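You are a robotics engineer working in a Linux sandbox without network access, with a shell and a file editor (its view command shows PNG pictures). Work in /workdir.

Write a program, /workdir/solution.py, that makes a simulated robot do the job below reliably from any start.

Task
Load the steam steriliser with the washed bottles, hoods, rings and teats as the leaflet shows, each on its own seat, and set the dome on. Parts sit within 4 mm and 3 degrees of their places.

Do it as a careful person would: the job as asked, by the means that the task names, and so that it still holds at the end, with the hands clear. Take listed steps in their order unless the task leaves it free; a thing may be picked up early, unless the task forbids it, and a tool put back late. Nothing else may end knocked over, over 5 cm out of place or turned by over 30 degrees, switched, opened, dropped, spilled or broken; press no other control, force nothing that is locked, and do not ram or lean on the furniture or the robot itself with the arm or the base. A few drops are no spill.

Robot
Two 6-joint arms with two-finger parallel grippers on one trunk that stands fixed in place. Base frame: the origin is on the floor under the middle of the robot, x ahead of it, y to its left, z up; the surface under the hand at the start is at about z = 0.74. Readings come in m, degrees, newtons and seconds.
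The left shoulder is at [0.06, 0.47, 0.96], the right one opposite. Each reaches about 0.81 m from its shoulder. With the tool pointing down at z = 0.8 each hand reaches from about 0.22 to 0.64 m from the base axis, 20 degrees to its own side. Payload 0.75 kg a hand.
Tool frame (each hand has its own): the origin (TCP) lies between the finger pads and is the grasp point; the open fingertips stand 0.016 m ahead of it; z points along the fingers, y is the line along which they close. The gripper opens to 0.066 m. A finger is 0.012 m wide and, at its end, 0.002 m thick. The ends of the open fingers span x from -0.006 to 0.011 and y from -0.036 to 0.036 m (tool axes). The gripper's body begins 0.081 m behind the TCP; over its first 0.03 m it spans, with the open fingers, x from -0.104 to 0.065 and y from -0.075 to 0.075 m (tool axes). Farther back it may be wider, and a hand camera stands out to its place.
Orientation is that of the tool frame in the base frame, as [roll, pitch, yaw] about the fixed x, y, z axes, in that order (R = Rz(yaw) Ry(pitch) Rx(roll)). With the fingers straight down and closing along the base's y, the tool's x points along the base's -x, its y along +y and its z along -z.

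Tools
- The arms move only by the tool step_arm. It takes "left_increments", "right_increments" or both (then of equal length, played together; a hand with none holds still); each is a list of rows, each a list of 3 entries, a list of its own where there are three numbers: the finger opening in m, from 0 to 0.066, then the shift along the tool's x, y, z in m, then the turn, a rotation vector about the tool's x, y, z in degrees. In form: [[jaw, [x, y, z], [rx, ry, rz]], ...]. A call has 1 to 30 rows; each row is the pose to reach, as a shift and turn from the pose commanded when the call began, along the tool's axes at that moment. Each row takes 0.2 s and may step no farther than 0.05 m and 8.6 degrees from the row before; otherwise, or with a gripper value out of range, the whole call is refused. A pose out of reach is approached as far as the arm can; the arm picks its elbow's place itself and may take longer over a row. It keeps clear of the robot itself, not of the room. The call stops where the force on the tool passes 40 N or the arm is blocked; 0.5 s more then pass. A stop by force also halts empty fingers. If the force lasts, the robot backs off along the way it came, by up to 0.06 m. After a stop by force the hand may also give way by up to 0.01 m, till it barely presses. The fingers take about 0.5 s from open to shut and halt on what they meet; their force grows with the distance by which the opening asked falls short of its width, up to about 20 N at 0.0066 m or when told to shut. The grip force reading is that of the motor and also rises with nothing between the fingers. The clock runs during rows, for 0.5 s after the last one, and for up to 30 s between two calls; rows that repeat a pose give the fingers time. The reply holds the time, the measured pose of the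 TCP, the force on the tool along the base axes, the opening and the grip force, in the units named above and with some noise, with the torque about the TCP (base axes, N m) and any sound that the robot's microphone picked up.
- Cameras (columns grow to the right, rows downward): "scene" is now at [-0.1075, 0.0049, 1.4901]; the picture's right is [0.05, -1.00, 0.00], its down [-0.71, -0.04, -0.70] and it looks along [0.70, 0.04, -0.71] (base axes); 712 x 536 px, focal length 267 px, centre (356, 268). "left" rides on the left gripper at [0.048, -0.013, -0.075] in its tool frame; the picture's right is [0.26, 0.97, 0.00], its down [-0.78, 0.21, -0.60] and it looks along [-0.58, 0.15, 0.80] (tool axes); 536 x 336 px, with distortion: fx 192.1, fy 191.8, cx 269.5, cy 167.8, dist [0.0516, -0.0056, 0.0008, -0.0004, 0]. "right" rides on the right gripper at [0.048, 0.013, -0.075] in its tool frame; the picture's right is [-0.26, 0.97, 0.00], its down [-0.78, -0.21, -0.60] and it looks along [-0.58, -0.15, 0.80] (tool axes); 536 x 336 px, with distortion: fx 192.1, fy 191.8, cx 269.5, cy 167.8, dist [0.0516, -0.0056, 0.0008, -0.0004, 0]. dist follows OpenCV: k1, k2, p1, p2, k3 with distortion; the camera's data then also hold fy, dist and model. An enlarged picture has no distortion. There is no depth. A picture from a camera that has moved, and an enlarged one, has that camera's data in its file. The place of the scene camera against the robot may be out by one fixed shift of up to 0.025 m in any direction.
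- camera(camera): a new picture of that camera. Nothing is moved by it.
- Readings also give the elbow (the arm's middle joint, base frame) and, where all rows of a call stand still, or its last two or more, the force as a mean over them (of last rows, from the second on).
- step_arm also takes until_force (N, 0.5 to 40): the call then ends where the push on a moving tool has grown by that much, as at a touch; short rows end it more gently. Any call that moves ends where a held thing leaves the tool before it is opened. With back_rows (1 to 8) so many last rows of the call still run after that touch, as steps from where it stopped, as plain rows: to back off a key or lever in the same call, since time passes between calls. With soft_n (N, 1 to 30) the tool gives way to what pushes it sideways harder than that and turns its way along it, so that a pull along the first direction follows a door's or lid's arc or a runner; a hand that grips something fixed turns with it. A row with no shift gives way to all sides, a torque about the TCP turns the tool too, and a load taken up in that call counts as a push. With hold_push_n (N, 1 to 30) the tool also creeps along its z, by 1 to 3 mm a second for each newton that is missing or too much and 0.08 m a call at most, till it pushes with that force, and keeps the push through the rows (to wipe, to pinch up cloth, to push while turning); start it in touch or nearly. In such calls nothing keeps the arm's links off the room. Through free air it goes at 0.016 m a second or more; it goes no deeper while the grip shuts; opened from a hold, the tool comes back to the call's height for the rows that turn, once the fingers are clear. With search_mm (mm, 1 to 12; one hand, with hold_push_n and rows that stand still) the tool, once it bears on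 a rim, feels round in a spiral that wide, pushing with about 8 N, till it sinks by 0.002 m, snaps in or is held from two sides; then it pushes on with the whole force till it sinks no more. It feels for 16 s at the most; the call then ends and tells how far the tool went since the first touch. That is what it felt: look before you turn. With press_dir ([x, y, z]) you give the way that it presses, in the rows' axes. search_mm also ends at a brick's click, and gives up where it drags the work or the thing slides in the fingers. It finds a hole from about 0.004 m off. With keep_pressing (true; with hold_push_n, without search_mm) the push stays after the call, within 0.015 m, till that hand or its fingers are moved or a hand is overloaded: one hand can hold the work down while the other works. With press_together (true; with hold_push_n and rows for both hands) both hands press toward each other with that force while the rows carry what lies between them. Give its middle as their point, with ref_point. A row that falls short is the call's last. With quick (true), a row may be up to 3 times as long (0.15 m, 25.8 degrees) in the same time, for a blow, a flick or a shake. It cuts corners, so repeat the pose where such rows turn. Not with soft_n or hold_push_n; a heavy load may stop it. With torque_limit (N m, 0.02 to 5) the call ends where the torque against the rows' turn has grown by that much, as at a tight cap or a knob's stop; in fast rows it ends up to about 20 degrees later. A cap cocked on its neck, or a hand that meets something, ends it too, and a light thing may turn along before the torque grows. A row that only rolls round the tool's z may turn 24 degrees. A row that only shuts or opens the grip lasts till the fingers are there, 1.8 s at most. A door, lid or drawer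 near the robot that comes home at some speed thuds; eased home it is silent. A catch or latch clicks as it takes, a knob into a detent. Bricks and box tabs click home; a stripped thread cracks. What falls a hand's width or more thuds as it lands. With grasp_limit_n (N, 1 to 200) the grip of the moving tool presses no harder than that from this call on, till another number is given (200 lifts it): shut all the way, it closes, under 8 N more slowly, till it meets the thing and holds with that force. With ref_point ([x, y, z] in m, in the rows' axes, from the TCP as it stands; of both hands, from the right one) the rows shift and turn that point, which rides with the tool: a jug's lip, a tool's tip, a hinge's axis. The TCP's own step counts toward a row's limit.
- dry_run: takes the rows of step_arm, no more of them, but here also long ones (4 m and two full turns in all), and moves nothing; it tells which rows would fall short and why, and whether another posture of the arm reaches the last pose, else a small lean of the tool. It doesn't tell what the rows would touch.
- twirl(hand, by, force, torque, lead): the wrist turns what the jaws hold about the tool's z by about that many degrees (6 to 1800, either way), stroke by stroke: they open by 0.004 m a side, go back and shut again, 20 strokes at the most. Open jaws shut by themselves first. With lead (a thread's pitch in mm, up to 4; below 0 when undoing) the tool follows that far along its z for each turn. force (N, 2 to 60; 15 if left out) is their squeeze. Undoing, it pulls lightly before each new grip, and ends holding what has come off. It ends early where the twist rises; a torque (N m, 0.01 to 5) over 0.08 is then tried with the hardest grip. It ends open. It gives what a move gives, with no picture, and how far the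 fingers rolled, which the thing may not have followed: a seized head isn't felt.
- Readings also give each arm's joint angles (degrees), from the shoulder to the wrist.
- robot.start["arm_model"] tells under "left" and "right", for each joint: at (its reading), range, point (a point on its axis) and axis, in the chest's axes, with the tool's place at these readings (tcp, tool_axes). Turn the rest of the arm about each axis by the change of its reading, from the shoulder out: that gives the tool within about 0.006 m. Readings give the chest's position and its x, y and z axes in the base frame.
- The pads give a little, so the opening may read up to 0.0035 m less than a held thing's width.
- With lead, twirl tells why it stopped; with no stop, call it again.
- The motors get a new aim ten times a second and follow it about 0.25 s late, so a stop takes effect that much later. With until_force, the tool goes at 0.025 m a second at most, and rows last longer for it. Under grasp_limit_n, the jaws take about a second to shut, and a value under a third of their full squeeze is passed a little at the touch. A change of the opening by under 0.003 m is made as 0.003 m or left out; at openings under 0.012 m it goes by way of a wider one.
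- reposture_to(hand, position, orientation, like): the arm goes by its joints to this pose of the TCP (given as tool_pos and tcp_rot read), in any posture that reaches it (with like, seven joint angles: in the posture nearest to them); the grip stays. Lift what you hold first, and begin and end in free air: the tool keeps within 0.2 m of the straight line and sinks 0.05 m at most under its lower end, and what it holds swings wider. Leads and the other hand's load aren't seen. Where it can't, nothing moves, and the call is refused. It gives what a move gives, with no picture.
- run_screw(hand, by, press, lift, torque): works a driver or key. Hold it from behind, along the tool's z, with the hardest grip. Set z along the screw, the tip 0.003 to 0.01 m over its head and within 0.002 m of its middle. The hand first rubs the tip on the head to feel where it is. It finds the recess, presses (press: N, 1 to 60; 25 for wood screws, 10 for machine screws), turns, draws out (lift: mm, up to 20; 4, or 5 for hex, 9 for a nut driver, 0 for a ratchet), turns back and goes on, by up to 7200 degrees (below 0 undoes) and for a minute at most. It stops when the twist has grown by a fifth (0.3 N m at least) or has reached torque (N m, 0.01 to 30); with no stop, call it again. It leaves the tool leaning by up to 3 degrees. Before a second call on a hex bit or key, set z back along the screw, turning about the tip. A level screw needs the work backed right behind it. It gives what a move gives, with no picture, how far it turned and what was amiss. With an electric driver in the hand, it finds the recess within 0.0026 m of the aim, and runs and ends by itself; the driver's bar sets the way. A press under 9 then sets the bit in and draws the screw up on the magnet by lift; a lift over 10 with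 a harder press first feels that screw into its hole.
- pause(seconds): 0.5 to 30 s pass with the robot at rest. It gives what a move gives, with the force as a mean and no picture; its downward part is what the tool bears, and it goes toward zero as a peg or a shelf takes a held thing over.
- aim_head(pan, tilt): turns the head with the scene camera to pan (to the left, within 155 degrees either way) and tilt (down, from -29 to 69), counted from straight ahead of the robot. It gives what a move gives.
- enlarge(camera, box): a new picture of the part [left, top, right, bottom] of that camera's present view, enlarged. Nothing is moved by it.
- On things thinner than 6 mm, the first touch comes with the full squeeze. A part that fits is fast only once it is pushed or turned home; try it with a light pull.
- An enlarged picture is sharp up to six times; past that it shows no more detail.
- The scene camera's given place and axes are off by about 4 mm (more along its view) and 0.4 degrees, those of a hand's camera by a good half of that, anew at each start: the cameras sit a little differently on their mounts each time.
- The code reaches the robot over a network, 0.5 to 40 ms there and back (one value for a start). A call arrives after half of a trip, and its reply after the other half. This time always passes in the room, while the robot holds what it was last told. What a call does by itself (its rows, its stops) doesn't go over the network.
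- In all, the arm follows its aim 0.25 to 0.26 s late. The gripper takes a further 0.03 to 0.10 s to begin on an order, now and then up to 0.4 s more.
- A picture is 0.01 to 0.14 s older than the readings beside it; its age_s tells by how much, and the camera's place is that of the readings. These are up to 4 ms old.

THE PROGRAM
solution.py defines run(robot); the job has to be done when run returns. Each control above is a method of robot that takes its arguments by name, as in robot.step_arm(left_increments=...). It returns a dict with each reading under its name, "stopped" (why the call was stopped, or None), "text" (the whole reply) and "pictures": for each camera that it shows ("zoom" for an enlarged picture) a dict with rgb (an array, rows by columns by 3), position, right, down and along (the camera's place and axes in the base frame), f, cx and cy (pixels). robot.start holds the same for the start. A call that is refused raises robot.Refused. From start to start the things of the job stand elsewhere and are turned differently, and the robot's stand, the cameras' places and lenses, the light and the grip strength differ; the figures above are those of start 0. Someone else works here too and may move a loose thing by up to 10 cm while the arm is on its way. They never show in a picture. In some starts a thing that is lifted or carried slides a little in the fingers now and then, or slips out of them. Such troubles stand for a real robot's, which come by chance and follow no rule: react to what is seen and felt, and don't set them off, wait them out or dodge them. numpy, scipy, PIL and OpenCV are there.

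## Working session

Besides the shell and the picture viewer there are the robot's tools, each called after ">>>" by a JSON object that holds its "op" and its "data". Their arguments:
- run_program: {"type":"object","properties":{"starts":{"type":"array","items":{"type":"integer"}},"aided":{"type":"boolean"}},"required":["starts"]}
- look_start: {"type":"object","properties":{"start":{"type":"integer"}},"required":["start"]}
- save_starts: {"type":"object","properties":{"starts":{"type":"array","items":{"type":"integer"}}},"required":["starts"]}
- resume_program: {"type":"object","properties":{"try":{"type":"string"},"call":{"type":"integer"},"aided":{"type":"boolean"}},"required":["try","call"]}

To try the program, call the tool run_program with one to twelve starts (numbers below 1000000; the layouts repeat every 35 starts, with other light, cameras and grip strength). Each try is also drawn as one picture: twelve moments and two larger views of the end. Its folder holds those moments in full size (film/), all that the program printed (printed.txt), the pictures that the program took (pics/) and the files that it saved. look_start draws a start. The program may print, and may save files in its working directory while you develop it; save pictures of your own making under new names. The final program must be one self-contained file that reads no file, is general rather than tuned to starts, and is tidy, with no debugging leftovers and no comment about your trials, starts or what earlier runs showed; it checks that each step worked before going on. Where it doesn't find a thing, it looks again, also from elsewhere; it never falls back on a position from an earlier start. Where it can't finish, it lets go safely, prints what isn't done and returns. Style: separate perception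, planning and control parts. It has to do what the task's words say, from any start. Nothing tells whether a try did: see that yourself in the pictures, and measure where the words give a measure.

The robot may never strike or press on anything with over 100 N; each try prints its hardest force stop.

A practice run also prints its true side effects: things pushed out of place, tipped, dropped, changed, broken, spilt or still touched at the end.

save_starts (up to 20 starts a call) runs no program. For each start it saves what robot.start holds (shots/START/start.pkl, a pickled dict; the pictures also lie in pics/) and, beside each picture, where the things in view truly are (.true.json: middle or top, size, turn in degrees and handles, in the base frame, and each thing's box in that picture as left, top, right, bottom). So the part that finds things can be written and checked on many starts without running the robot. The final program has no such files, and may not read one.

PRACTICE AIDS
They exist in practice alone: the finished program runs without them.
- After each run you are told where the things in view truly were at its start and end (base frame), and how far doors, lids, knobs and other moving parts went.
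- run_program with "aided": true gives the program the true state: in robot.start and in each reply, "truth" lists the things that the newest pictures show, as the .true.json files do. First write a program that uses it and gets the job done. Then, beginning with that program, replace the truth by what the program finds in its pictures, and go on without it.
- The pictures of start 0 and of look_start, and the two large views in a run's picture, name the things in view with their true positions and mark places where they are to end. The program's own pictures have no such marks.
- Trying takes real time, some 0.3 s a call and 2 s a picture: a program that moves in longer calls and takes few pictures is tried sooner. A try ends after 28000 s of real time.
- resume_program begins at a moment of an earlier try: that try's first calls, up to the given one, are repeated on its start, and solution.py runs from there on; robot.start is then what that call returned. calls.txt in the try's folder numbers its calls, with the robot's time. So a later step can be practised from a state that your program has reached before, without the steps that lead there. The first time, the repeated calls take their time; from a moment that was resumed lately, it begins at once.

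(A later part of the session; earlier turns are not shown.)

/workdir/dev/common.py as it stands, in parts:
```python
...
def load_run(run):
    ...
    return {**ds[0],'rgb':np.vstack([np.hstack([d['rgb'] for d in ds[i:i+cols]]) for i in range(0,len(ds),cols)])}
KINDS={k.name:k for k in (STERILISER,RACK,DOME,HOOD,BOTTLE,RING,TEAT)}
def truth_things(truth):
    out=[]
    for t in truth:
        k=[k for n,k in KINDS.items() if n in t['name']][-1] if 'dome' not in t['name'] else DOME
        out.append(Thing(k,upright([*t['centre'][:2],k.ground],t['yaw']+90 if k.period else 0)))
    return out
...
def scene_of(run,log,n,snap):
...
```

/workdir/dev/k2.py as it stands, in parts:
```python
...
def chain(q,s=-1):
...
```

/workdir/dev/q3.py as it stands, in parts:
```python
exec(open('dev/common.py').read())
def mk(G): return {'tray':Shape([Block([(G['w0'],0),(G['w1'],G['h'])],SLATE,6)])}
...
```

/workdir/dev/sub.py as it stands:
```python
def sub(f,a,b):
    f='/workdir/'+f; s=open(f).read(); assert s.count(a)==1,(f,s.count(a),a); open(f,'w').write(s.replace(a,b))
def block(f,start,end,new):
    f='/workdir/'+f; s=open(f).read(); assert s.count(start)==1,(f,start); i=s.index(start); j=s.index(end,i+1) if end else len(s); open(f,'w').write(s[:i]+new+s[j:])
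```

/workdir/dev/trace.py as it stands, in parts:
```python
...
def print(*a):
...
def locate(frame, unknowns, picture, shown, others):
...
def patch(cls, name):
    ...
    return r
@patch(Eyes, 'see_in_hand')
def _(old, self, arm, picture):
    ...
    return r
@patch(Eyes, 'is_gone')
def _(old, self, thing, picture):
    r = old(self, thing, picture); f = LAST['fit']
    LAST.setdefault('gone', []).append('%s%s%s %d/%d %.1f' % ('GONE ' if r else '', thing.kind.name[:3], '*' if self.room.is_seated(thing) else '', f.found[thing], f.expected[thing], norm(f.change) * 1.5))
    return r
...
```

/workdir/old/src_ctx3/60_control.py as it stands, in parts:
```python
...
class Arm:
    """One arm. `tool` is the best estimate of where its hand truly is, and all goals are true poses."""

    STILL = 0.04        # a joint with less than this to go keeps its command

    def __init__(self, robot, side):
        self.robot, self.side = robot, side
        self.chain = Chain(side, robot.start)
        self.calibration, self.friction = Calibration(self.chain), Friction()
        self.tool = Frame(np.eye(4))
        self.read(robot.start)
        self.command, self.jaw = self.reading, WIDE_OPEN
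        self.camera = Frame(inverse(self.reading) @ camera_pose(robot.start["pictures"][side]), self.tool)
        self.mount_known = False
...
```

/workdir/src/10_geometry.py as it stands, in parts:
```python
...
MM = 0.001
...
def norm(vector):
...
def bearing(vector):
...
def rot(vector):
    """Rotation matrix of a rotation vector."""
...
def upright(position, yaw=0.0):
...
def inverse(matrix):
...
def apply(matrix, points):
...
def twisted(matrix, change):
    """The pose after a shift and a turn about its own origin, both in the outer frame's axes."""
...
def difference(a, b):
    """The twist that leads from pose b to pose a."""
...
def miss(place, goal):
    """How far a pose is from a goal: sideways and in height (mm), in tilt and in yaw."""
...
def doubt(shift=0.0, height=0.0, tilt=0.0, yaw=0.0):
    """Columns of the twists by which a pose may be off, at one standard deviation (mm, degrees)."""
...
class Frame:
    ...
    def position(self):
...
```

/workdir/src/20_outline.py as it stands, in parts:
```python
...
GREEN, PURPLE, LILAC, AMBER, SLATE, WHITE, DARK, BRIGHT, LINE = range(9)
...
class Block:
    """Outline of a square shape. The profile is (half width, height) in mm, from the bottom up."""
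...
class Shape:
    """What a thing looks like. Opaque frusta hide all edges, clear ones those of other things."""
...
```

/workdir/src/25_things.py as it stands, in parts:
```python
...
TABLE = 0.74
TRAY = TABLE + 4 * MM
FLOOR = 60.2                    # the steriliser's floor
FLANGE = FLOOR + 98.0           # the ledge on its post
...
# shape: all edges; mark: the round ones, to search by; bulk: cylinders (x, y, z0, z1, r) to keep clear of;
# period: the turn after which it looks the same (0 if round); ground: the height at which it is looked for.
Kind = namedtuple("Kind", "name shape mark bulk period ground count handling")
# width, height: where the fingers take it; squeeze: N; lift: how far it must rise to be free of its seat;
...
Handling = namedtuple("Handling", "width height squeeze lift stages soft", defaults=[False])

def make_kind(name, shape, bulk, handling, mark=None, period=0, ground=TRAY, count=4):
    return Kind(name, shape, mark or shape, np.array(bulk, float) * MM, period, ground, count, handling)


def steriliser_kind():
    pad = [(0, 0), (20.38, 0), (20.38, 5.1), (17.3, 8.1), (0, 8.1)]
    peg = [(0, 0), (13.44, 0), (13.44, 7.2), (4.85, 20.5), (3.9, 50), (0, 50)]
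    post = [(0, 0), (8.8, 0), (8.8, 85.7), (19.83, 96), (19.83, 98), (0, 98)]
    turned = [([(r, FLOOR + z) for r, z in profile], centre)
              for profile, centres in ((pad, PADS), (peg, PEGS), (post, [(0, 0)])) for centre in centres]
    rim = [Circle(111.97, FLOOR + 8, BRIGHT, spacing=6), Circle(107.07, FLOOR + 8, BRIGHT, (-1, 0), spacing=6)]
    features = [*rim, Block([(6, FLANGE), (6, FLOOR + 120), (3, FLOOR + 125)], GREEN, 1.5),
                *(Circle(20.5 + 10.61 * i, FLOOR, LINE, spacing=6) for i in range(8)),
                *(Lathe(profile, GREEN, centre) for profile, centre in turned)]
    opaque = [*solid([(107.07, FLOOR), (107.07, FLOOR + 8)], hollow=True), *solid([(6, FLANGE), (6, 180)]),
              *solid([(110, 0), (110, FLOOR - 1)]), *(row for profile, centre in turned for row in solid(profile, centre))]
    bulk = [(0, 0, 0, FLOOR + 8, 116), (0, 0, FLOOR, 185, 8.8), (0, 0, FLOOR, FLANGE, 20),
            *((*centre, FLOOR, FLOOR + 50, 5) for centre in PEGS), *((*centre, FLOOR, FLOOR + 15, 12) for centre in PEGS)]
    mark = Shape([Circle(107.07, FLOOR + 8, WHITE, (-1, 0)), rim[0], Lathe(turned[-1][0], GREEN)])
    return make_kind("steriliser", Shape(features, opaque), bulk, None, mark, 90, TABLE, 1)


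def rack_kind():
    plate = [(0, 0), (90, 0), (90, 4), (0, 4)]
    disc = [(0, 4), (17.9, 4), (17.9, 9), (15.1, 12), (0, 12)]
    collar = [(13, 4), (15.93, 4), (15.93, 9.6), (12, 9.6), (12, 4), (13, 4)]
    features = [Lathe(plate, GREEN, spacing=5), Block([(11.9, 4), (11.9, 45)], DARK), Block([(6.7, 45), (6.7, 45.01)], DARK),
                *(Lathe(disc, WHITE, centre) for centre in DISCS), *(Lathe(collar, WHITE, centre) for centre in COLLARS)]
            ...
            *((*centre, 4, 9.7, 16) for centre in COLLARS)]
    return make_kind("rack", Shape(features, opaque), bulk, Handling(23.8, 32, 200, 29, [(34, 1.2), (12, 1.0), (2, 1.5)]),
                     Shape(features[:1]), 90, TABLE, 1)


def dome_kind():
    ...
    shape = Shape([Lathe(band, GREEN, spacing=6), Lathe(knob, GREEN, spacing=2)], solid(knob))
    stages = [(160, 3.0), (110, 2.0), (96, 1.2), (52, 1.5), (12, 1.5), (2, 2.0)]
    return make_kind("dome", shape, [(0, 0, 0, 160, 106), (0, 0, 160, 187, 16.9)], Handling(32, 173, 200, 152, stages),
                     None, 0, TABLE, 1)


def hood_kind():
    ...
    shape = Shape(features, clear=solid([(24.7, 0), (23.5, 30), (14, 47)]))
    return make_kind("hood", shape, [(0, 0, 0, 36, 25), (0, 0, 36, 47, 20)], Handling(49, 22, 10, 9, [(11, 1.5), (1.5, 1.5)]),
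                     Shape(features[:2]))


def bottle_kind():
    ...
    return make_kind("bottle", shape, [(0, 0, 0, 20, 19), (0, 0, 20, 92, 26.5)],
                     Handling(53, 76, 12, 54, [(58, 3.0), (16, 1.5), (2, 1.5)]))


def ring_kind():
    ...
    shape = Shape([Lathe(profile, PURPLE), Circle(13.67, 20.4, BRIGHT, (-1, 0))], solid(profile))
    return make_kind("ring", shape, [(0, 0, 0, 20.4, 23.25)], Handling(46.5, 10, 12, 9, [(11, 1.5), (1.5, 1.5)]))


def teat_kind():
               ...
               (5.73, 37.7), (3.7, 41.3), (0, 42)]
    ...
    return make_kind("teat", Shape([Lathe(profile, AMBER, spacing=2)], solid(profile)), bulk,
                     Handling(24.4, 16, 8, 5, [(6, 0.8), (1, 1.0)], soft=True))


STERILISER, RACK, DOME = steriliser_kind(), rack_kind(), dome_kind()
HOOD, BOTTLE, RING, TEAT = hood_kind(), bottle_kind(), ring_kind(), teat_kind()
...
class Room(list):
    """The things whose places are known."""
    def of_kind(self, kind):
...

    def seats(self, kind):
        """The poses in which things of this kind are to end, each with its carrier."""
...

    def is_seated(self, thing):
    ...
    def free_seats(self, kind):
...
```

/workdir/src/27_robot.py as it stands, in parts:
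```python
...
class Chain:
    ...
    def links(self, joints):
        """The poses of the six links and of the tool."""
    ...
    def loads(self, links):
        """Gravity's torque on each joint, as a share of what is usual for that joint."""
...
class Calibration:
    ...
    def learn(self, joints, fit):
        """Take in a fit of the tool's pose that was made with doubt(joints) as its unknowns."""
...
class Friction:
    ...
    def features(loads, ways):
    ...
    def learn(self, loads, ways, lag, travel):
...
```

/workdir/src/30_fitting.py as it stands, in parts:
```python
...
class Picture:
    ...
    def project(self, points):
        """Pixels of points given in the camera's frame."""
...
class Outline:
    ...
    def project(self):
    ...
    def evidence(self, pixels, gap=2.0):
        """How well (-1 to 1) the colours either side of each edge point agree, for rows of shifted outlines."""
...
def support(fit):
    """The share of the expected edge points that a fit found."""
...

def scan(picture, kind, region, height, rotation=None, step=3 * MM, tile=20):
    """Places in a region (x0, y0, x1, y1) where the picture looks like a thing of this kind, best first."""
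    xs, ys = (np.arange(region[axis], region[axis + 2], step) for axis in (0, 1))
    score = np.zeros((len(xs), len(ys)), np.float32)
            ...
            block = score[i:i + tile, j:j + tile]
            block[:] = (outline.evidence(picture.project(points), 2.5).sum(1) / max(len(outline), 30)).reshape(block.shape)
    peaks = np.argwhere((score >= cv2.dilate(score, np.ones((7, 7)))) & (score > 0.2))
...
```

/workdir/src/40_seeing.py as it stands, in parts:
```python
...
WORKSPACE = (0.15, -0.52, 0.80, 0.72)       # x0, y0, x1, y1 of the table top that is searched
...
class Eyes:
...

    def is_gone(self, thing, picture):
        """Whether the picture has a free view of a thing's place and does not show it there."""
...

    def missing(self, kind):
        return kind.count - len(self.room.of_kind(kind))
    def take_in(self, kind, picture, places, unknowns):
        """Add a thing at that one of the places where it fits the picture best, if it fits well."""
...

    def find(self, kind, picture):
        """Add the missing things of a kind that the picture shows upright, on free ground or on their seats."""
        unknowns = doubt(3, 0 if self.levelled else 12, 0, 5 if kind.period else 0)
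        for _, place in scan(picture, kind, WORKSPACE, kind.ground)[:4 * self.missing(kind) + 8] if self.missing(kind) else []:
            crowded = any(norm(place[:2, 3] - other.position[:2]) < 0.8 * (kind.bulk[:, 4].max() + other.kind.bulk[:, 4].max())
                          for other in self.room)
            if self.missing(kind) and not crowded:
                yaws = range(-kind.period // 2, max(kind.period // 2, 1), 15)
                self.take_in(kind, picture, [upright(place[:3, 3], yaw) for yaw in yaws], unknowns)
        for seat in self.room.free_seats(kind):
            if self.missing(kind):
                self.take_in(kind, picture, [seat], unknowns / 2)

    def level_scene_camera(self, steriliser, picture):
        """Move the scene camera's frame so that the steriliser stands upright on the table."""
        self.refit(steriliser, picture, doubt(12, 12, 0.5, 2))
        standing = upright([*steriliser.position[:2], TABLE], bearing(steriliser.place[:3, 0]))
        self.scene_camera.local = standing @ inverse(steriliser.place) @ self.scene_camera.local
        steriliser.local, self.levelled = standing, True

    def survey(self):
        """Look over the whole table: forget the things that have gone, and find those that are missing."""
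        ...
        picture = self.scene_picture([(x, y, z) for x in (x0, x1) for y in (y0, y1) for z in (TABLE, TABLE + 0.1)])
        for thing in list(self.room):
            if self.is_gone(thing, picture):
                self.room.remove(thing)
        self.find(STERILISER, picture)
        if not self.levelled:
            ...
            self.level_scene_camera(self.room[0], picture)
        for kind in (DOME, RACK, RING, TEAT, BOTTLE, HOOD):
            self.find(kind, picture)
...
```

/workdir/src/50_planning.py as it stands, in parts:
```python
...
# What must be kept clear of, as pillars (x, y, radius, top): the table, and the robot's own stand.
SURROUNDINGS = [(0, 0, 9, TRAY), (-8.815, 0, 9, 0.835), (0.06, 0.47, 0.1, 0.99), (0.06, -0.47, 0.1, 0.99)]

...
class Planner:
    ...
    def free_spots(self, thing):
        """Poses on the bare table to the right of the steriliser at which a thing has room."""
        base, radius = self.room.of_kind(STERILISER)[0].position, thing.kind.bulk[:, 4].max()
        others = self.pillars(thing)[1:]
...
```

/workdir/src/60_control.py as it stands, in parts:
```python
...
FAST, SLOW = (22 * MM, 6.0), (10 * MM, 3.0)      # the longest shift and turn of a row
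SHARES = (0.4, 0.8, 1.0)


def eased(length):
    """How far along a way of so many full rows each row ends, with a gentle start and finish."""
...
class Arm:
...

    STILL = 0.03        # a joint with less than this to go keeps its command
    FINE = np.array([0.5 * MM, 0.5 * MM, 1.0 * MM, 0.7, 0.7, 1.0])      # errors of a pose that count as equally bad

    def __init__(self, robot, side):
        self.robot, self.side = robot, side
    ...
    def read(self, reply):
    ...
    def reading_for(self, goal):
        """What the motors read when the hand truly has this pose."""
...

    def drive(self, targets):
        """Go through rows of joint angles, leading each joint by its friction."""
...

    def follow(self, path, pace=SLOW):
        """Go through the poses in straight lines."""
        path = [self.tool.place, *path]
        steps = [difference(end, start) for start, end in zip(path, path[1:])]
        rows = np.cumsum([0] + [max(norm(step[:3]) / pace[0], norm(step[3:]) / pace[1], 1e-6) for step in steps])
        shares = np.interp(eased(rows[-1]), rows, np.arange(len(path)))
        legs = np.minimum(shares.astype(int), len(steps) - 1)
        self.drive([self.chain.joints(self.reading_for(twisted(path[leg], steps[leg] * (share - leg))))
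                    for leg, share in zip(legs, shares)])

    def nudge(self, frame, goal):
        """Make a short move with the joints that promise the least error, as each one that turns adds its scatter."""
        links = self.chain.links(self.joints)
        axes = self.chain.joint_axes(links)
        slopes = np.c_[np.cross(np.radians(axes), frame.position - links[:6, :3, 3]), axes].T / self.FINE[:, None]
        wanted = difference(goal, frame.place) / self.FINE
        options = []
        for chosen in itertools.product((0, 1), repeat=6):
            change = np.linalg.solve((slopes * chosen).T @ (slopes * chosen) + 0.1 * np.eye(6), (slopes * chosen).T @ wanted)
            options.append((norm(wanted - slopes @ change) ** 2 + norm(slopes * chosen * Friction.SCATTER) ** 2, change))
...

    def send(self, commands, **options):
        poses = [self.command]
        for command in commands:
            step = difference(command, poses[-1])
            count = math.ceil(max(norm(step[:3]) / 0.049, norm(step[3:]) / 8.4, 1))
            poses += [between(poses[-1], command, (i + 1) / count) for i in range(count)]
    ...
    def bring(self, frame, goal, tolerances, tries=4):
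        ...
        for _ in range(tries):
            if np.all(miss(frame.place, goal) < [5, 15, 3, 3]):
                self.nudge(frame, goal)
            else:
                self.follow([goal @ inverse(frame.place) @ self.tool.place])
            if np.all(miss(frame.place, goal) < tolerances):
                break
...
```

```bash
cd /workdir && cp -r src old/src_ctx4 && cat > /tmp/e1.py <<'EOF'
exec(open('/workdir/dev/sub.py').read())
f='src/60_control.py'
sub(f,"SHARES = (0.4, 0.8, 1.0)\n","")
block(f,"    STILL = 0.03","    def __init__","    STILL = 0.04        # a joint with less than this to go keeps its command\n\n")
block(f,"    def drive(self","    def send(",'''    def follow(self, path, pace=SLOW):
        """Go through the poses in straight lines, leading each joint by its friction."""
        path = [self.tool.place, *path]
        steps = [difference(end, start) for start, end in zip(path, path[1:])]
        rows = np.cumsum([0] + [max(norm(step[:3]) / pace[0], norm(step[3:]) / pace[1], 1e-6) for step in steps])
        first, anchor, aim, ways = self.joints, self.joints.copy(), self.chain.joints(self.command), np.zeros(6)
        commands = []
        for progress in np.interp(eased(rows[-1]), rows, np.arange(len(path))):
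            leg = min(int(progress), len(steps) - 1)
            joints = self.chain.joints(self.reading_for(twisted(path[leg], steps[leg] * (progress - leg))))
            moving = np.abs(joints - anchor) > self.STILL
            ways[moving], anchor[moving] = np.sign(joints - anchor)[moving], joints[moving]
            lag = self.friction.lag(self.chain.loads(self.chain.links(joints)), ways)
            aim = np.where(ways != 0, joints - lag, aim)
            commands.append(self.chain.links(aim)[-1])
        self.send(commands + commands[-1:])
        self.friction.learn(self.chain.loads(self.chain.links(self.joints)), ways, self.joints - aim, norm(self.joints - first))

''')
sub(f,'''            if np.all(miss(frame.place, goal) < [5, 15, 3, 3]):
                self.nudge(frame, goal)
            else:
                self.follow([goal @ inverse(frame.place) @ self.tool.place])
''','''            self.follow([goal @ inverse(frame.place) @ self.tool.place])
''')
sub(f,"**options)\n\n\n\n    def feels","**options)\n\n    def feels")
EOF
python3 /tmp/e1.py; sed -n '/PICK ring/,$p' runs/013_start0/trace.txt | grep -v orient | head -150 | cut -c1-170
```

```text
[293 374s] PICK ring left tilt 44 yaws -100 -100 (0.441 0.468 0.744) -> (0.542 0.057 0.902)
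[294 380s]   travel l True sigma 1.3 left (-1.8 4.6 -15.1 0.1 -0.1 0.4)
[295 380s]   refit ring   True sup 0.94 n 93 chi 0.3 (0.2 0.7 -0.2 0.0 0.0 0.0) sd (0.2 0.7 0.7)
[296 382s]   travel l True sigma 1.1 left (-0.2 3.7 -29.0 -0.1 0.1 0.8)
[298 383s]   bring 1 calls, z 54.2 left (-0.2 0.9 -0.1 0.0 0.0 0.2) F [-4.2, -1.6, 1.9] jaw 59.2
[299 385s]   bring 1 calls, z 24.9 left (-0.4 0.7 0.2 -0.0 -0.0 -0.1) F [-5.3, -1.6, 1.9] jaw 59.2
[300 385s]   refit ring   True sup 0.74 n 74 chi 0.6 (-0.4 -0.8 0.1 0.0 0.0 0.0) sd (0.1 0.3 0.2)
[301 387s]   jaw 0 {'grasp_limit_n': 12} -> 0.0444 11.5
[303 389s]   refit ring held  True sup 0.82 n 62 chi 1.7 (1.3 0.2 0.1 0.6 0.0 0.0) sd (0.2 0.2 0.4 0.9 0.6 0.9)
[303 389s] PUT ring grip error (-0.4 -0.0 0.3 0.1 0.6 -0.0)
[304 395s]   travel l True sigma 1.2 left (-5.5 -4.6 -21.4 -0.7 0.5 -0.9)
[305 395s]   refit ring held  True sup 0.99 n 75 chi 0.3 (0.1 0.2 0.1 -0.3 0.1 -0.0) sd (0.2 0.2 0.4 0.9 0.5 0.9)
[306 397s]   bring 1 calls, z 183.4 left (-0.6 -1.5 -1.2 -0.2 0.3 -0.0) F [9.3, -5.6, -0.1] jaw 44.4
[307 398s]   bring 1 calls, z 173.2 left (-0.9 0.1 1.0 -0.1 0.1 -0.1) F [3.1, -1.0, 0.1] jaw 44.4
[308 398s]   refit ring held  True sup 0.99 n 75 chi 0.1 (0.1 0.1 0.1 -0.0 -0.1 0.0) sd (0.2 0.2 0.4 0.9 0.5 0.9)
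[310 401s]   bring 2 calls, z 163.7 left (0.9 0.1 0.9 -0.1 -0.4 -0.0) F [-9.6, 4.3, -1.7] jaw 44.4
[311 401s]   refit ring held  True sup 0.96 n 73 chi 0.2 (-0.1 -0.2 -0.0 -0.0 0.0 -0.0) sd (0.2 0.2 0.4 0.9 0.5 0.9)
[312 402s]   jaw 0.058499999999999996 {} -> 0.0585 0.0
[313 402s] REST ring True level 0.97 askew 0.96 n 100 (1.1 0.2 0.1 0.0) askew (1.2 0.2 0.2 0.0)
[314 404s]   travel l True sigma 0.5 left (-0.7 -0.2 -27.3 -0.1 0.3 -0.0)
[314 404s] PICK ring left tilt 50 yaws -110 10 (0.446 0.395 0.744) -> (0.479 -0.006 0.902)
[315 410s]   travel l True sigma 1.2 left (-0.5 2.9 -7.2 1.0 0.2 -0.0)
[316 410s]   refit ring   True sup 0.91 n 89 chi 0.1 (-0.0 -0.0 0.1 0.0 0.0 0.0) sd (0.2 0.6 0.6)
[317 412s]   travel l True sigma 1.1 left (2.6 2.2 -28.3 -0.0 -0.1 -0.0)
[320 414s]   bring 2 calls, z 53.2 left (0.6 0.8 0.1 -0.1 0.1 0.0) F [-5.8, -2.0, 2.6] jaw 58.5
[321 416s]   bring 1 calls, z 24.5 left (-0.8 -0.4 -0.6 -0.0 -0.0 0.0) F [-6.0, 0.0, 2.8] jaw 58.5
[322 416s]   refit ring   True sup 0.67 n 66 chi 0.1 (0.1 0.1 0.1 0.0 0.0 0.0) sd (0.2 0.4 0.2)
[323 418s]   jaw 0 {'grasp_limit_n': 12} -> 0.0451 11.6
[325 420s]   refit ring held  True sup 0.72 n 56 chi 2.4 (2.0 0.4 0.1 1.2 -0.1 0.1) sd (0.3 0.3 0.5 1.0 0.6 0.9)
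[325 420s] PUT ring grip error (0.3 -0.5 0.7 0.4 1.1 -0.3)
[327 428s]   travel l True sigma 1.2 left (-2.0 -0.6 -49.3 -0.2 0.2 -0.2)
[328 428s]   refit ring held  True sup 0.83 n 64 chi 0.8 (0.5 0.6 -0.2 0.2 -0.1 0.0) sd (0.3 0.2 0.6 1.0 0.5 0.8)
[329 429s]   bring 1 calls, z 211.9 left (-1.2 -0.4 0.4 -0.0 -0.0 -0.0) F [5.6, -11.3, -0.2] jaw 45.1
[333 434s]   bring 4 calls, z 173.2 left (-0.4 0.4 0.1 0.0 -0.0 -0.1) F [-5.5, 11.0, -0.5] jaw 45.1
[334 434s]   refit ring held  True sup 0.79 n 61 chi 0.6 (0.1 0.0 0.3 0.3 -1.2 -0.0) sd (0.2 0.2 0.4 1.0 0.5 0.8)
[338 438s]   bring 4 calls, z 163.7 left (-0.0 -0.5 1.6 -0.2 -0.1 0.1) F [-0.8, 3.2, -0.9] jaw 45.1
[339 438s]   refit ring held  True sup 0.87 n 67 chi 0.5 (-0.4 0.1 -0.2 -0.1 1.0 0.0) sd (0.2 0.2 0.4 1.0 0.5 0.9)
[341 441s]   bring 2 calls, z 163.7 left (0.3 -0.1 -0.7 0.1 0.1 -0.0) F [1.4, -2.7, 2.9] jaw 45.1
[342 441s]   refit ring held  True sup 0.88 n 68 chi 0.2 (0.1 -0.0 0.1 0.2 -0.2 -0.0) sd (0.3 0.2 0.5 1.0 0.6 0.9)
[343 442s]   jaw 0.058499999999999996 {} -> 0.0581 0.1
[344 442s] REST ring True level 0.77 askew 0.82 n 98 (0.2 0.0 0.1 0.0) askew (0.4 0.2 1.1 0.0)
[345 444s]   travel l True sigma 0.5 left (0.8 0.1 -24.7 0.1 0.1 -0.3)
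[345 444s] PICK ring left tilt 10 yaws -30 -40 (0.451 0.321 0.744) -> (0.479 0.120 0.902)
[346 450s]   travel l True sigma 1.2 left (1.2 1.2 -9.9 0.2 0.3 -0.4)
[347 450s]   refit ring   True sup 0.93 n 93 chi 0.1 (0.0 0.0 -0.2 0.0 0.0 0.0) sd (0.5 0.3 0.6)
[348 452s]   travel l True sigma 0.9 left (2.1 -1.4 -25.8 -0.0 -0.1 0.2)
[350 453s]   bring 1 calls, z 52.1 left (-0.1 -0.8 -0.1 -0.0 -0.1 0.1) F [-5.1, 1.3, 0.2] jaw 58.1
[353 457s]   bring 3 calls, z 26.2 left (0.9 0.2 -1.2 -0.2 -0.0 0.1) F [6.2, -1.5, -3.0] jaw 58.1
[354 457s]   refit ring   True sup 0.94 n 91 chi 0.2 (-0.1 0.1 0.4 0.0 0.0 0.0) sd (0.2 0.1 0.3)
[355 459s]   jaw 0 {'grasp_limit_n': 12} -> 0.0455 10.8
[357 460s]   refit ring held  True sup 0.96 n 69 chi 1.4 (-0.6 -0.9 -0.0 0.2 -0.0 -0.0) sd (0.2 0.1 0.3 0.7 0.6 1.2)
[357 460s] PUT ring grip error (-0.5 0.1 1.1 0.1 -0.1 -0.1)
[358 465s]   travel l True sigma 1.1 left (-0.7 -3.5 -15.3 -1.0 -0.1 -0.5)
[359 465s]   refit ring held  True sup 0.85 n 62 chi 0.2 (0.0 -0.1 -0.1 -0.1 -0.0 -0.0) sd (0.2 0.1 0.4 0.7 0.6 1.2)
[360 466s]   bring 1 calls, z 177.4 left (-1.1 0.1 0.4 -0.1 0.2 -0.3) F [7.8, -6.1, 0.9] jaw 45.5
[362 468s]   bring 2 calls, z 173.2 left (-0.1 -0.7 0.5 0.2 0.1 0.0) F [9.4, -7.3, 0.1] jaw 45.5
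[363 468s]   refit ring held  True sup 0.92 n 66 chi 0.1 (-0.0 0.0 0.0 0.0 0.1 0.0) sd (0.2 0.1 0.3 0.7 0.6 1.2)
[367 472s]   bring 4 calls, z 163.7 left (-0.5 0.4 -4.3 -0.1 -0.1 -0.2) F [-0.6, 1.6, -2.9] jaw 45.5
[368 472s]   refit ring held  True sup 0.84 n 61 chi 0.1 (0.0 -0.1 -0.1 -0.2 0.0 -0.0) sd (0.2 0.1 0.3 0.7 0.7 1.2)
[369 474s]   bring 1 calls, z 163.7 left (-0.4 0.3 -0.7 0.1 0.1 0.0) F [8.6, -6.9, 0.7] jaw 45.5
[370 474s]   refit ring held  True sup 0.85 n 62 chi 0.1 (-0.1 0.1 0.1 0.1 -0.0 0.0) sd (0.2 0.1 0.3 0.7 0.8 1.2)
[371 475s]   jaw 0.058499999999999996 {} -> 0.0585 0.1
[372 475s] REST ring True level 0.87 askew 0.86 n 99 (0.4 0.0 0.0 0.0) askew (0.3 0.0 0.1 0.0)
[373 477s]   travel l True sigma 0.5 left (0.2 -0.5 -21.5 -0.0 0.2 0.1)
[373 477s] PICK ring left tilt 10 yaws -30 -50 (0.456 0.247 0.744) -> (0.416 0.056 0.902)
[374 481s]   travel l True sigma 1.1 left (-0.9 1.6 -13.9 0.3 0.2 0.3)
[375 481s]   refit ring   True sup 0.92 n 92 chi 0.1 (-0.0 0.1 0.2 0.0 0.0 0.0) sd (0.5 0.3 0.7)
[376 483s]   travel l True sigma 0.9 left (-0.5 -0.2 -24.9 0.0 0.2 -0.1)
[378 484s]   bring 1 calls, z 51.5 left (-0.6 -0.0 -0.1 -0.1 0.0 0.1) F [-5.9, 2.7, 0.8] jaw 58.5
[379 486s]   bring 1 calls, z 26.7 left (0.3 0.3 -0.1 0.2 -0.0 -0.2) F [0.2, 0.6, 1.2] jaw 58.5
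[380 486s]   refit ring   True sup 0.91 n 88 chi 0.2 (0.2 -0.2 -0.3 0.0 0.0 0.0) sd (0.2 0.1 0.2)
[381 488s]   jaw 0 {'grasp_limit_n': 12} -> 0.0455 12.5
[383 490s]   refit ring held  True sup 0.96 n 69 chi 0.8 (0.7 -0.8 -0.2 0.0 -0.3 -0.0) sd (0.2 0.1 0.3 0.7 0.5 1.2)
[383 490s] PUT ring grip error (-3.4 0.2 -1.0 -0.3 -0.7 0.2)
[384 494s]   travel l True sigma 1.1 left (0.6 -1.4 -17.2 -0.6 -0.3 -0.1)
[385 494s]   refit ring held  True sup 0.86 n 62 chi 0.1 (0.1 0.1 0.1 -0.1 -0.2 0.0) sd (0.2 0.2 0.3 0.8 0.7 1.2)
[386 495s]   bring 1 calls, z 179.4 left (-0.7 -0.2 0.5 -0.1 0.1 -0.0) F [6.3, -7.8, 0.8] jaw 45.5
[388 497s]   bring 2 calls, z 173.2 left (-0.2 0.9 -0.7 0.0 0.1 -0.1) F [7.2, -8.3, 1.3] jaw 45.5
[389 497s]   refit ring held  True sup 0.89 n 64 chi 0.1 (-0.0 -0.0 0.0 -0.0 -0.1 -0.0) sd (0.2 0.1 0.3 0.8 0.6 1.2)
[391 500s]   bring 2 calls, z 163.7 left (-0.5 -0.6 -0.5 -0.2 0.4 0.0) F [8.3, -8.4, 0.0] jaw 45.5
[392 500s]   refit ring held  True sup 0.93 n 67 chi 0.1 (-0.0 -0.0 -0.0 -0.2 -0.1 -0.0) sd (0.2 0.1 0.3 0.7 0.7 1.2)
[393 502s]   jaw 0.058499999999999996 {} -> 0.0585 0.0
[394 502s] REST ring True level 0.89 askew 0.89 n 97 (1.1 0.1 0.0 0.0) askew (1.1 0.1 0.1 0.0)
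[395 504s]   travel l True sigma 0.5 left (0.1 0.3 -25.5 0.2 0.2 -0.3)
[396 510s]   travel l True sigma 2.0 left (-0.0 0.3 5.6 1.2 -0.6 0.2)
[402 510s] SURVEY 19 ste 230/240 0.1|dom 280/297 0.0|rac* 344/458 0.4|rin* 76/88 0.4|rin* 86/99 0.4|rin* 85/99 0.1|rin* 81/97 0.1|tea 79/98 0.1|tea 82/96 0.1|tea 84/98 0.
[402 510s] PICK teat left tilt 30 yaws -40 -70 (0.373 0.464 0.744) -> (0.525 0.011 0.904)
[403 515s]   travel l True sigma 1.4 left (-2.7 3.2 -30.8 0.4 0.5 0.2)
[404 515s]   refit teat   True sup 0.88 n 84 chi 0.9 (1.1 -1.0 -1.6 0.0 0.0 0.0) sd (0.7 0.5 0.9)
[405 517s]   travel l True sigma 1.4 left (-3.3 2.2 -26.2 -0.1 0.2 0.1)
[408 519s]   bring 2 calls, z 56.0 left (0.3 0.8 0.0 0.1 -0.1 0.1) F [3.7, 1.5, -2.7] jaw 36.6
[410 522s]   bring 2 calls, z 30.6 left (1.5 -0.1 0.6 0.0 -0.1 0.0) F [2.1, 0.7, 1.3] jaw 36.6
[411 522s]   refit teat   True sup 0.90 n 77 chi 1.4 (-1.4 1.5 0.6 0.0 0.0 0.0) sd (0.3 0.2 0.3)
[412 523s]   bring 1 calls, z 31.2 left (0.1 -0.1 -1.2 0.2 -0.1 -0.3) F [2.6, -0.8, -2.8] jaw 36.6
[413 525s]   jaw 0 {'grasp_limit_n': 8} -> 0.0204 7.0
[415 527s]   refit teat held  True sup 0.84 n 56 chi 1.1 (1.2 -0.3 -0.9 -0.5 -1.0 0.1) sd (0.2 0.2 0.6 0.9 1.8 1.1)
[415 527s] PUT teat grip error (0.4 0.5 2.6 -0.2 -1.0 0.3)
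[417 534s]   travel l True sigma 1.1 left (-3.1 -2.9 -29.6 0.0 0.3 -0.3)
[418 534s]   refit teat held  True sup 0.65 n 42 chi 0.4 (0.1 0.0 0.1 -0.6 -0.1 -0.1) sd (0.3 0.2 0.7 0.8 2.0 1.1)
[419 536s]   bring 1 calls, z 193.7 left (-0.5 1.3 0.4 -0.1 -0.1 0.2) F [-10.1, 7.9, -3.1] jaw 19.2
[423 540s]   bring 4 calls, z 170.2 left (-0.5 -0.2 1.0 -0.3 0.0 0.3) F [-3.5, 0.9, 0.5] jaw 19.2
[424 540s]   refit teat held  True sup 0.73 n 49 chi 0.6 (0.3 -0.5 -0.3 -1.0 -0.6 0.1) sd (0.2 0.1 0.6 0.8 1.8 1.1)
[428 544s]   bring 4 calls, z 165.2 left (0.1 -0.2 0.1 -0.1 -0.2 -0.2) F [-10.7, 8.4, -1.7] jaw 19.2
[429 544s]   refit teat held  True sup 0.63 n 41 chi 0.3 (-0.0 -0.2 0.0 -0.7 -0.1 -0.0) sd (0.3 0.2 0.7 0.9 1.8 1.1)
[430 546s]   jaw 0.0364 {} -> 0.0363 0.0
[431 546s] REST teat True level 0.75 askew 0.74 n 98 (0.9 0.2 0.1 0.0) askew (1.1 0.2 0.8 0.0)
[432 548s]   travel l True sigma 0.5 left (-0.0 -0.7 -19.6 -0.1 0.1 0.3)
[432 548s] PICK teat left tilt 20 yaws 0 -40 (0.388 0.243 0.744) -> (0.525 0.103 0.904)
[433 553s]   travel l True sigma 1.2 left (1.7 0.4 -8.1 0.5 0.0 0.3)
[434 553s]   refit teat   True sup 0.91 n 90 chi 0.1 (-0.0 -0.0 -0.1 0.0 0.0 0.0) sd (0.9 0.2 0.8)
[435 555s]   travel l True sigma 1.0 left (1.4 -1.2 -23.5 0.4 -0.1 -0.3)
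[437 556s]   bring 1 calls, z 55.8 left (0.2 1.0 -0.6 0.3 -0.2 0.3) F [-3.1, 3.7, 1.2] jaw 36.3
[439 559s]   bring 2 calls, z 32.3 left (0.4 0.6 -0.4 0.2 -0.0 -0.2) F [0.0, -0.2, 3.3] jaw 36.3
[440 559s]   refit teat   True sup 0.77 n 73 chi 0.1 (0.1 -0.0 -0.2 0.0 0.0 0.0) sd (0.3 0.1 0.3)
[441 561s]   jaw 0 {'grasp_limit_n': 8} -> 0.0204 6.4
[443 563s]   refit teat held  True sup 0.82 n 51 chi 1.0 (1.2 0.2 -0.2 -0.4 -1.2 0.0) sd (0.3 0.2 0.7 0.7 1.5 1.1)
[443 563s] PUT teat grip error (-2.4 -0.3 0.7 0.4 -1.5 -0.3)
[444 567s]   travel l True sigma 1.0 left (1.6 -1.6 -24.7 -0.5 -0.7 -0.3)
[445 567s]   refit teat held  True sup 0.85 n 52 chi 0.4 (-0.0 0.4 -0.2 0.5 0.3 -0.0) sd (0.3 0.2 0.6 0.8 1.6 1.1)
[446 568s]   bring 1 calls, z 188.8 left (-0.7 0.2 1.4 -0.3 -0.1 -0.2) F [10.1, -8.0, 0.4] jaw 19.6
[447 570s]   bring 1 calls, z 170.2 left (-0.0 0.1 0.7 -0.0 0.1 0.2) F [9.6, -7.7, 0.4] jaw 19.6
[448 570s]   refit teat held  True sup 0.87 n 54 chi 0.4 (0.0 0.2 -0.3 0.6 0.5 0.1) sd (0.3 0.2 0.6 0.7 1.6 1.1)
[449 571s]   bring 1 calls, z 165.2 left (0.6 -0.0 0.4 -0.2 -0.0 0.1) F [10.0, -6.7, -0.1] jaw 19.6
[450 571s]   refit teat held  True sup 0.84 n 52 chi 0.4 (0.1 0.2 -0.2 0.6 0.5 -0.0) sd (0.3 0.2 0.6 0.8 1.7 1.1)
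[451 573s]   jaw 0.0364 {} -> 0.0366 0.1
[452 573s] REST teat True level 0.74 askew 0.76 n 95 (0.2 0.2 0.1 0.0) askew (0.7 0.4 1.4 0.0)
[453 574s]   travel l True sigma 0.5 left (0.9 -0.3 -20.7 -0.0 -0.1 -0.1)
[453 574s] PICK teat left tilt 20 yaws -60 -50 (0.378 0.390 0.744) -> (0.433 0.010 0.904)
[454 580s]   travel l True sigma 1.2 left (-2.3 3.6 -6.3 0.4 0.2 -0.1)
[455 580s]   refit teat   True sup 0.89 n 86 chi 0.9 (1.3 -1.1 -1.3 0.0 0.0 0.0) sd (0.5 0.7 0.8)
[456 582s]   travel l True sigma 1.0 left (-1.6 -1.3 -23.5 -0.0 0.6 0.5)
[458 584s]   bring 1 calls, z 54.7 left (0.1 0.4 -0.0 -0.3 -0.1 0.3) F [-0.2, -0.4, -3.3] jaw 36.6
[459 585s]   bring 1 calls, z 31.2 left (-0.8 -0.0 -0.7 0.4 -0.2 -0.2) F [0.6, 0.5, 2.9] jaw 36.6
[460 585s]   refit teat   True sup 0.86 n 83 chi 1.4 (-1.2 1.5 1.3 0.0 0.0 0.0) sd (0.2 0.2 0.3)
[461 586s]   bring 1 calls, z 32.5 left (-0.1 -0.2 -0.0 -0.2 0.2 -0.1) F [4.3, -0.3, -2.8] jaw 36.6
[462 589s]   jaw 0 {'grasp_limit_n': 8} -> 0.0204 6.8
[464 590s]   refit teat held  True sup 0.70 n 44 chi 1.0 (1.0 -0.7 -0.4 -0.4 -0.2 0.0) sd (0.3 0.2 0.7 0.8 1.7 1.1)
[464 590s] PUT teat grip error (-1.3 -0.1 1.4 0.5 -0.6 -0.4)
[465 596s]   travel l True sigma 1.1 left (-5.4 -3.7 -29.4 -0.6 0.8 -0.9)
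[466 596s]   refit teat held  True sup 0.75 n 49 chi 0.3 (0.1 -0.1 -0.3 -0.0 0.3 -0.0) sd (0.3 0.2 0.7 0.9 1.8 1.1)
[467 598s]   bring 1 calls, z 193.3 left (-0.6 -1.0 0.7 -0.1 0.0 -0.4) F [5.8, -6.5, -0.3] jaw 19.6
[469 601s]   bring 2 calls, z 170.2 left (0.1 -0.2 -0.1 -0.0 0.1 0.2) F [-5.1, 8.2, -1.2] jaw 19.6
[470 601s]   refit teat held  True sup 0.79 n 50 chi 0.5 (0.1 -0.4 -0.2 0.0 0.5 0.0) sd (0.3 0.2 0.6 0.7 1.6 1.1)
[474 605s]   bring 4 calls, z 165.2 left (-0.8 -1.1 0.8 -0.0 -0.1 0.0) F [2.2, -1.8, 2.5] jaw 19.6
[475 605s]   refit teat held  True sup 0.77 n 48 chi 1.1 (1.1 -0.7 -0.7 0.2 0.0 0.1) sd (0.4 0.2 0.7 0.8 1.6 1.1)
[477 607s]   bring 2 calls, z 165.2 left (0.3 0.2 -0.7 0.0 0.1 0.1) F [0.0, -0.1, -4.1] jaw 19.6
[478 607s]   refit teat held  True sup 0.90 n 56 chi 1.3 (1.2 -0.1 -0.6 0.8 -0.7 0.0) sd (0.3 0.2 0.6 0.7 1.5 1.1)
[479 608s]   jaw 0.0364 {} -> 0.0366 0.1
[480 608s] REST teat True level 0.78 askew 0.78 n 97 (2.2 0.5 0.1 0.0) askew (2.0 0.6 0.6 0.0)
[481 610s]   travel l True sigma 0.5 left (-0.5 0.6 -17.0 -0.0 0.0 -0.0)
```

```bash
cd /workdir && cat > /tmp/e2.py <<'EOF'
exec(open('/workdir/dev/sub.py').read())
f='src/25_things.py'
sub(f,"TRAY = TABLE + 4 * MM\n","TRAY_FLOOR, TRAY_HALF = 4.0, 157.0\n")
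sub(f,'''# period: the turn after which it looks the same (0 if round); ground: the height at which it is looked for.
Kind = namedtuple("Kind", "name shape mark bulk period ground count handling")''','''# radius: of its footprint; period: the turn after which it looks the same (0 if round).
Kind = namedtuple("Kind", "name shape mark bulk radius period count handling")''')
block(f,"def make_kind(","def steriliser_kind",'''def make_kind(name, shape, bulk, handling=None, mark=None, period=0, count=4):
    bulk = np.array(bulk, float) * MM
    return Kind(name, shape, mark or shape, bulk, bulk[:, 4].max(), period, count, handling)


def tray_kind():
    floor = [(x, y, 0, TRAY_FLOOR, 57) for x in range(-120, 121, 80) for y in range(-120, 121, 80)]
    lip = [(*(rot([0, 0, turn]) @ [TRAY_HALF, along, 0])[:2], 0, 11, 5)
           for turn in range(0, 360, 90) for along in range(-152, 153, 8)]
    pegs = [(112, y, 0, 34, 6) for y in range(-111, 112, 74)]
    return make_kind("tray", Shape([Block([(158.4, 0), (159.6, 11)], SLATE, 6)]), floor + lip + pegs, period=90, count=1)


''')
sub(f,"bulk, None, mark, 90, TABLE, 1)","bulk, mark=mark, period=90, count=1)")
sub(f,'''Handling(23.8, 32, 200, 29, [(34, 1.2), (12, 1.0), (2, 1.5)]),
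                     Shape(features[:1]), 90, TABLE, 1)''','''Handling(23.8, 32, 200, 29, [(34, 1.2), (12, 1.0), (2, 2.0)]),
                     Shape(features[:1]), period=90, count=1)''')
sub(f,'''(12, 1.5), (2, 2.0)]
    return make_kind("dome", shape, [(0, 0, 0, 160, 106), (0, 0, 160, 187, 16.9)], Handling(32, 173, 200, 152, stages),
                     None, 0, TABLE, 1)''','''(12, 1.5), (2, 2.5)]
    bulk = [(0, 0, 0, 160, 106), (0, 0, 160, 187, 16.9)]
    return make_kind("dome", shape, bulk, Handling(32, 173, 200, 152, stages), count=1)''')
sub(f,"Handling(49, 22, 10, 9, [(11, 1.5), (1.5, 1.5)])","Handling(49, 22, 10, 9, [(11, 1.5), (1.5, 2.3)])")
sub(f,"[(58, 3.0), (16, 1.5), (2, 1.5)]","[(58, 3.0), (16, 1.5), (2, 2.0)]")
sub(f,"Handling(46.5, 10, 12, 9, [(11, 1.5), (1.5, 1.5)])","Handling(46.5, 10, 12, 9, [(11, 1.5), (1.5, 2.3)])")
sub(f,"[(6, 0.8), (1, 1.0)]","[(6, 0.9), (1, 1.6)]")
sub(f,"STERILISER, RACK, DOME = steriliser_kind(), rack_kind(), dome_kind()","TRAY, STERILISER, RACK, DOME = tray_kind(), steriliser_kind(), rack_kind(), dome_kind()")
sub(f,'''    def seats(self, kind):''','''    def ground(self, position):
        """The point of the table, or of the tray's floor, under a position."""
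        on_tray = any(np.abs(apply(inverse(tray.place), position)[:2]).max() < TRAY_HALF * MM for tray in self.of_kind(TRAY))
        return np.array([*position[:2], TABLE + on_tray * TRAY_FLOOR * MM])

    def is_taken(self, position, radius):
        return any(norm(position[:2] - thing.position[:2]) < 0.8 * (radius + thing.kind.radius)
                   for thing in self if thing.kind is not TRAY)

    def seats(self, kind):''')
f='src/30_fitting.py'
sub(f,"def scan(picture, kind, region, height, rotation=None, step=3 * MM, tile=20):","def scan(picture, kind, region, height, rotation=None, coarseness=1, tile=20):")
sub(f,"np.arange(region[axis], region[axis + 2], step)","np.arange(region[axis], region[axis + 2], 3 * MM * coarseness)")
sub(f,"            block[:] = (outline.evidence(picture.project(points), 2.5).sum(1) / max(len(outline), 30)).reshape(block.shape)",
"            evidence = outline.evidence(picture.project(points), 2.5 * coarseness)\n            block[:] = evidence.sum(1).reshape(block.shape) / max(len(outline), 30)")
f='src/40_seeing.py'
block(f,"    def is_gone(","    def missing(",'''    def confirm(self, thing, picture):
        """Follow a small shift of a thing; False where the picture has a free view of its place and does not show it."""
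        fit = locate(thing, doubt(1.5, yaw=1 if thing.kind.period else 0), picture, [thing], self.room)
        if support(fit) > 0.65 and norm(fit.change) > 1.3:
            thing.local = fit.local
        return fit.expected[thing] < 20 or support(fit) > (0.2 if self.room.is_seated(thing) else 0.45)

''')
block(f,"    def find(self","    def level_scene",'''    def find(self, kind, picture):
        """Add the missing things of a kind that the picture shows upright, on free ground or on their seats."""
        unknowns = doubt(3, 0 if self.levelled else 12, 0, 5 if kind.period else 0)
        peaks = scan(picture, kind, WORKSPACE, TABLE + 2 * MM) if self.missing(kind) else []
        for _, place in peaks[:4 * self.missing(kind) + 8]:
            spot = self.room.ground(place[:3, 3])
            if self.missing(kind) and not self.room.is_taken(spot, kind.radius):
                yaws = range(-kind.period // 2, max(kind.period // 2, 1), 15)
                self.take_in(kind, picture, [upright(spot, yaw) for yaw in yaws], unknowns)
        for seat in self.room.free_seats(kind):
            if self.missing(kind):
                self.take_in(kind, picture, [seat], unknowns / 2)

    def find_tray(self, picture):
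        peaks = [peak for yaw in range(-40, 41, 8) for peak in scan(picture, TRAY, WORKSPACE, TABLE, rot([0, 0, yaw]), 4)]
        if peaks:
            self.take_in(TRAY, picture, [max(peaks, key=lambda peak: peak[0])[1]], doubt(8, yaw=4))

''')
sub(f,'''        for thing in list(self.room):
            if self.is_gone(thing, picture):
                self.room.remove(thing)
''','''        closed = any(map(self.room.is_seated, self.room.of_kind(DOME)))
        for thing in list(self.room):
            under_dome = closed and thing.parent is not None and thing.kind is not DOME
            if not (under_dome or self.confirm(thing, picture)):
                self.room.remove(thing)
''')
sub(f,'''        for kind in (DOME, RACK, RING''','''        if self.missing(TRAY):
            self.find_tray(picture)
        for kind in (DOME, RACK, RING''')
f='src/50_planning.py'
sub(f,"(0, 0, 9, TRAY)","(0, 0, 9, TABLE)")
sub(f,"self.room.of_kind(STERILISER)[0].position, thing.kind.bulk[:, 4].max()","self.room.of_kind(STERILISER)[0].position, thing.kind.radius")
f='dev/trace.py'
sub(f,"@patch(Eyes, 'is_gone')","@patch(Eyes, 'confirm')")
sub(f,"('GONE ' if r else ''","('' if r else 'GONE '")
block(f,"@patch(Eyes, 'see_in_hand')","@patch(Eyes, 'confirm')","")
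sub('dev/common.py',"for k in (STERILISER,RACK","for k in (TRAY,STERILISER,RACK")
sub('dev/common.py',"k.ground]","TABLE+(k.count>1)*.004]")
EOF
python3 /tmp/e2.py; ls dev; cat > dev/s1.py <<'EOF'
# offline survey on the first mosaic of runs
exec(open('/workdir/dev/common.py').read())
class R: pass
class OffEyes(Eyes):
    def scene_picture(self, points):
        p=self.pic; p.camera=self.scene_camera; return p
for r in sys.argv[1:]:
    run,log,start=load_run(r); R.start=start
    st=[e for e in log if e[0]=='state' and e[2]=='survey']
    if not st: continue
    room=Room(); E=OffEyes(R,[],room); E.pic=scene_of(run,log,st[0][1],st[0][3])
    t=time.time(); E.survey(); print(r,len(room),'t %.1f'%(time.time()-t))
    for t in room.of_kind(TRAY):
        f=locate(t,doubt(1),E.pic,[t],room); print('  tray',t.position,bearing(t.place[:3,0]),support(f))
        print('  parts in tray', [tuple(np.round(apply(inverse(t.place),u.position)*1000,0)) for u in room if u.kind is RING])
EOF
python3 dev/s1.py 013_start0 013_start8 011_start3 012_start8
```

```text
a1.py
a2.py
base.py
build.py
c1.py
c2.py
common.py
e1.py
e2.py
e3.py
f0.py
f1.py
f2.py
g1.py
g2.py
g3.py
g4.py
g5.py
h1.py
hooks.py
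k1.py
k2.py
kin.py
mont.py
p1.py
q1.py
q2.py
q3.py
sub.py
t1.py
trace.py
x1.py
x2.py
x3.py
013_start0 20 t 4.2
  tray [0.4928 0.3613 0.74  ] 3.87404482770654 0.8505747126436781
  parts in tray [(np.float64(-44.0), np.float64(110.0), np.float64(4.0)), (np.float64(-44.0), np.float64(36.0), np.float64(4.0)), (np.float64(-44.0), np.float64(-38.0), np.float64(4.0)), (np.float64(-44.0), np.float64(-112.0), np.float64(4.0))]
013_start8 20 t 4.4
  tray [0.434 0.437 0.74 ] -0.8218285056378928 0.7705882352941177
  parts in tray [(np.float64(-49.0), np.float64(130.0), np.float64(4.0)), (np.float64(-44.0), np.float64(-111.0), np.float64(4.0)), (np.float64(-44.0), np.float64(-37.0), np.float64(4.0)), (np.float64(-44.0), np.float64(37.0), np.float64(4.0))]
012_start8 20 t 4.4
  tray [0.434 0.437 0.74 ] -0.8295254398282811 0.7588235294117647
  parts in tray [(np.float64(-49.0), np.float64(130.0), np.float64(4.0)), (np.float64(-44.0), np.float64(-111.0), np.float64(4.0)), (np.float64(-44.0), np.float64(-37.0), np.float64(4.0)), (np.float64(-44.0), np.float64(37.0), np.float64(4.0))]
```

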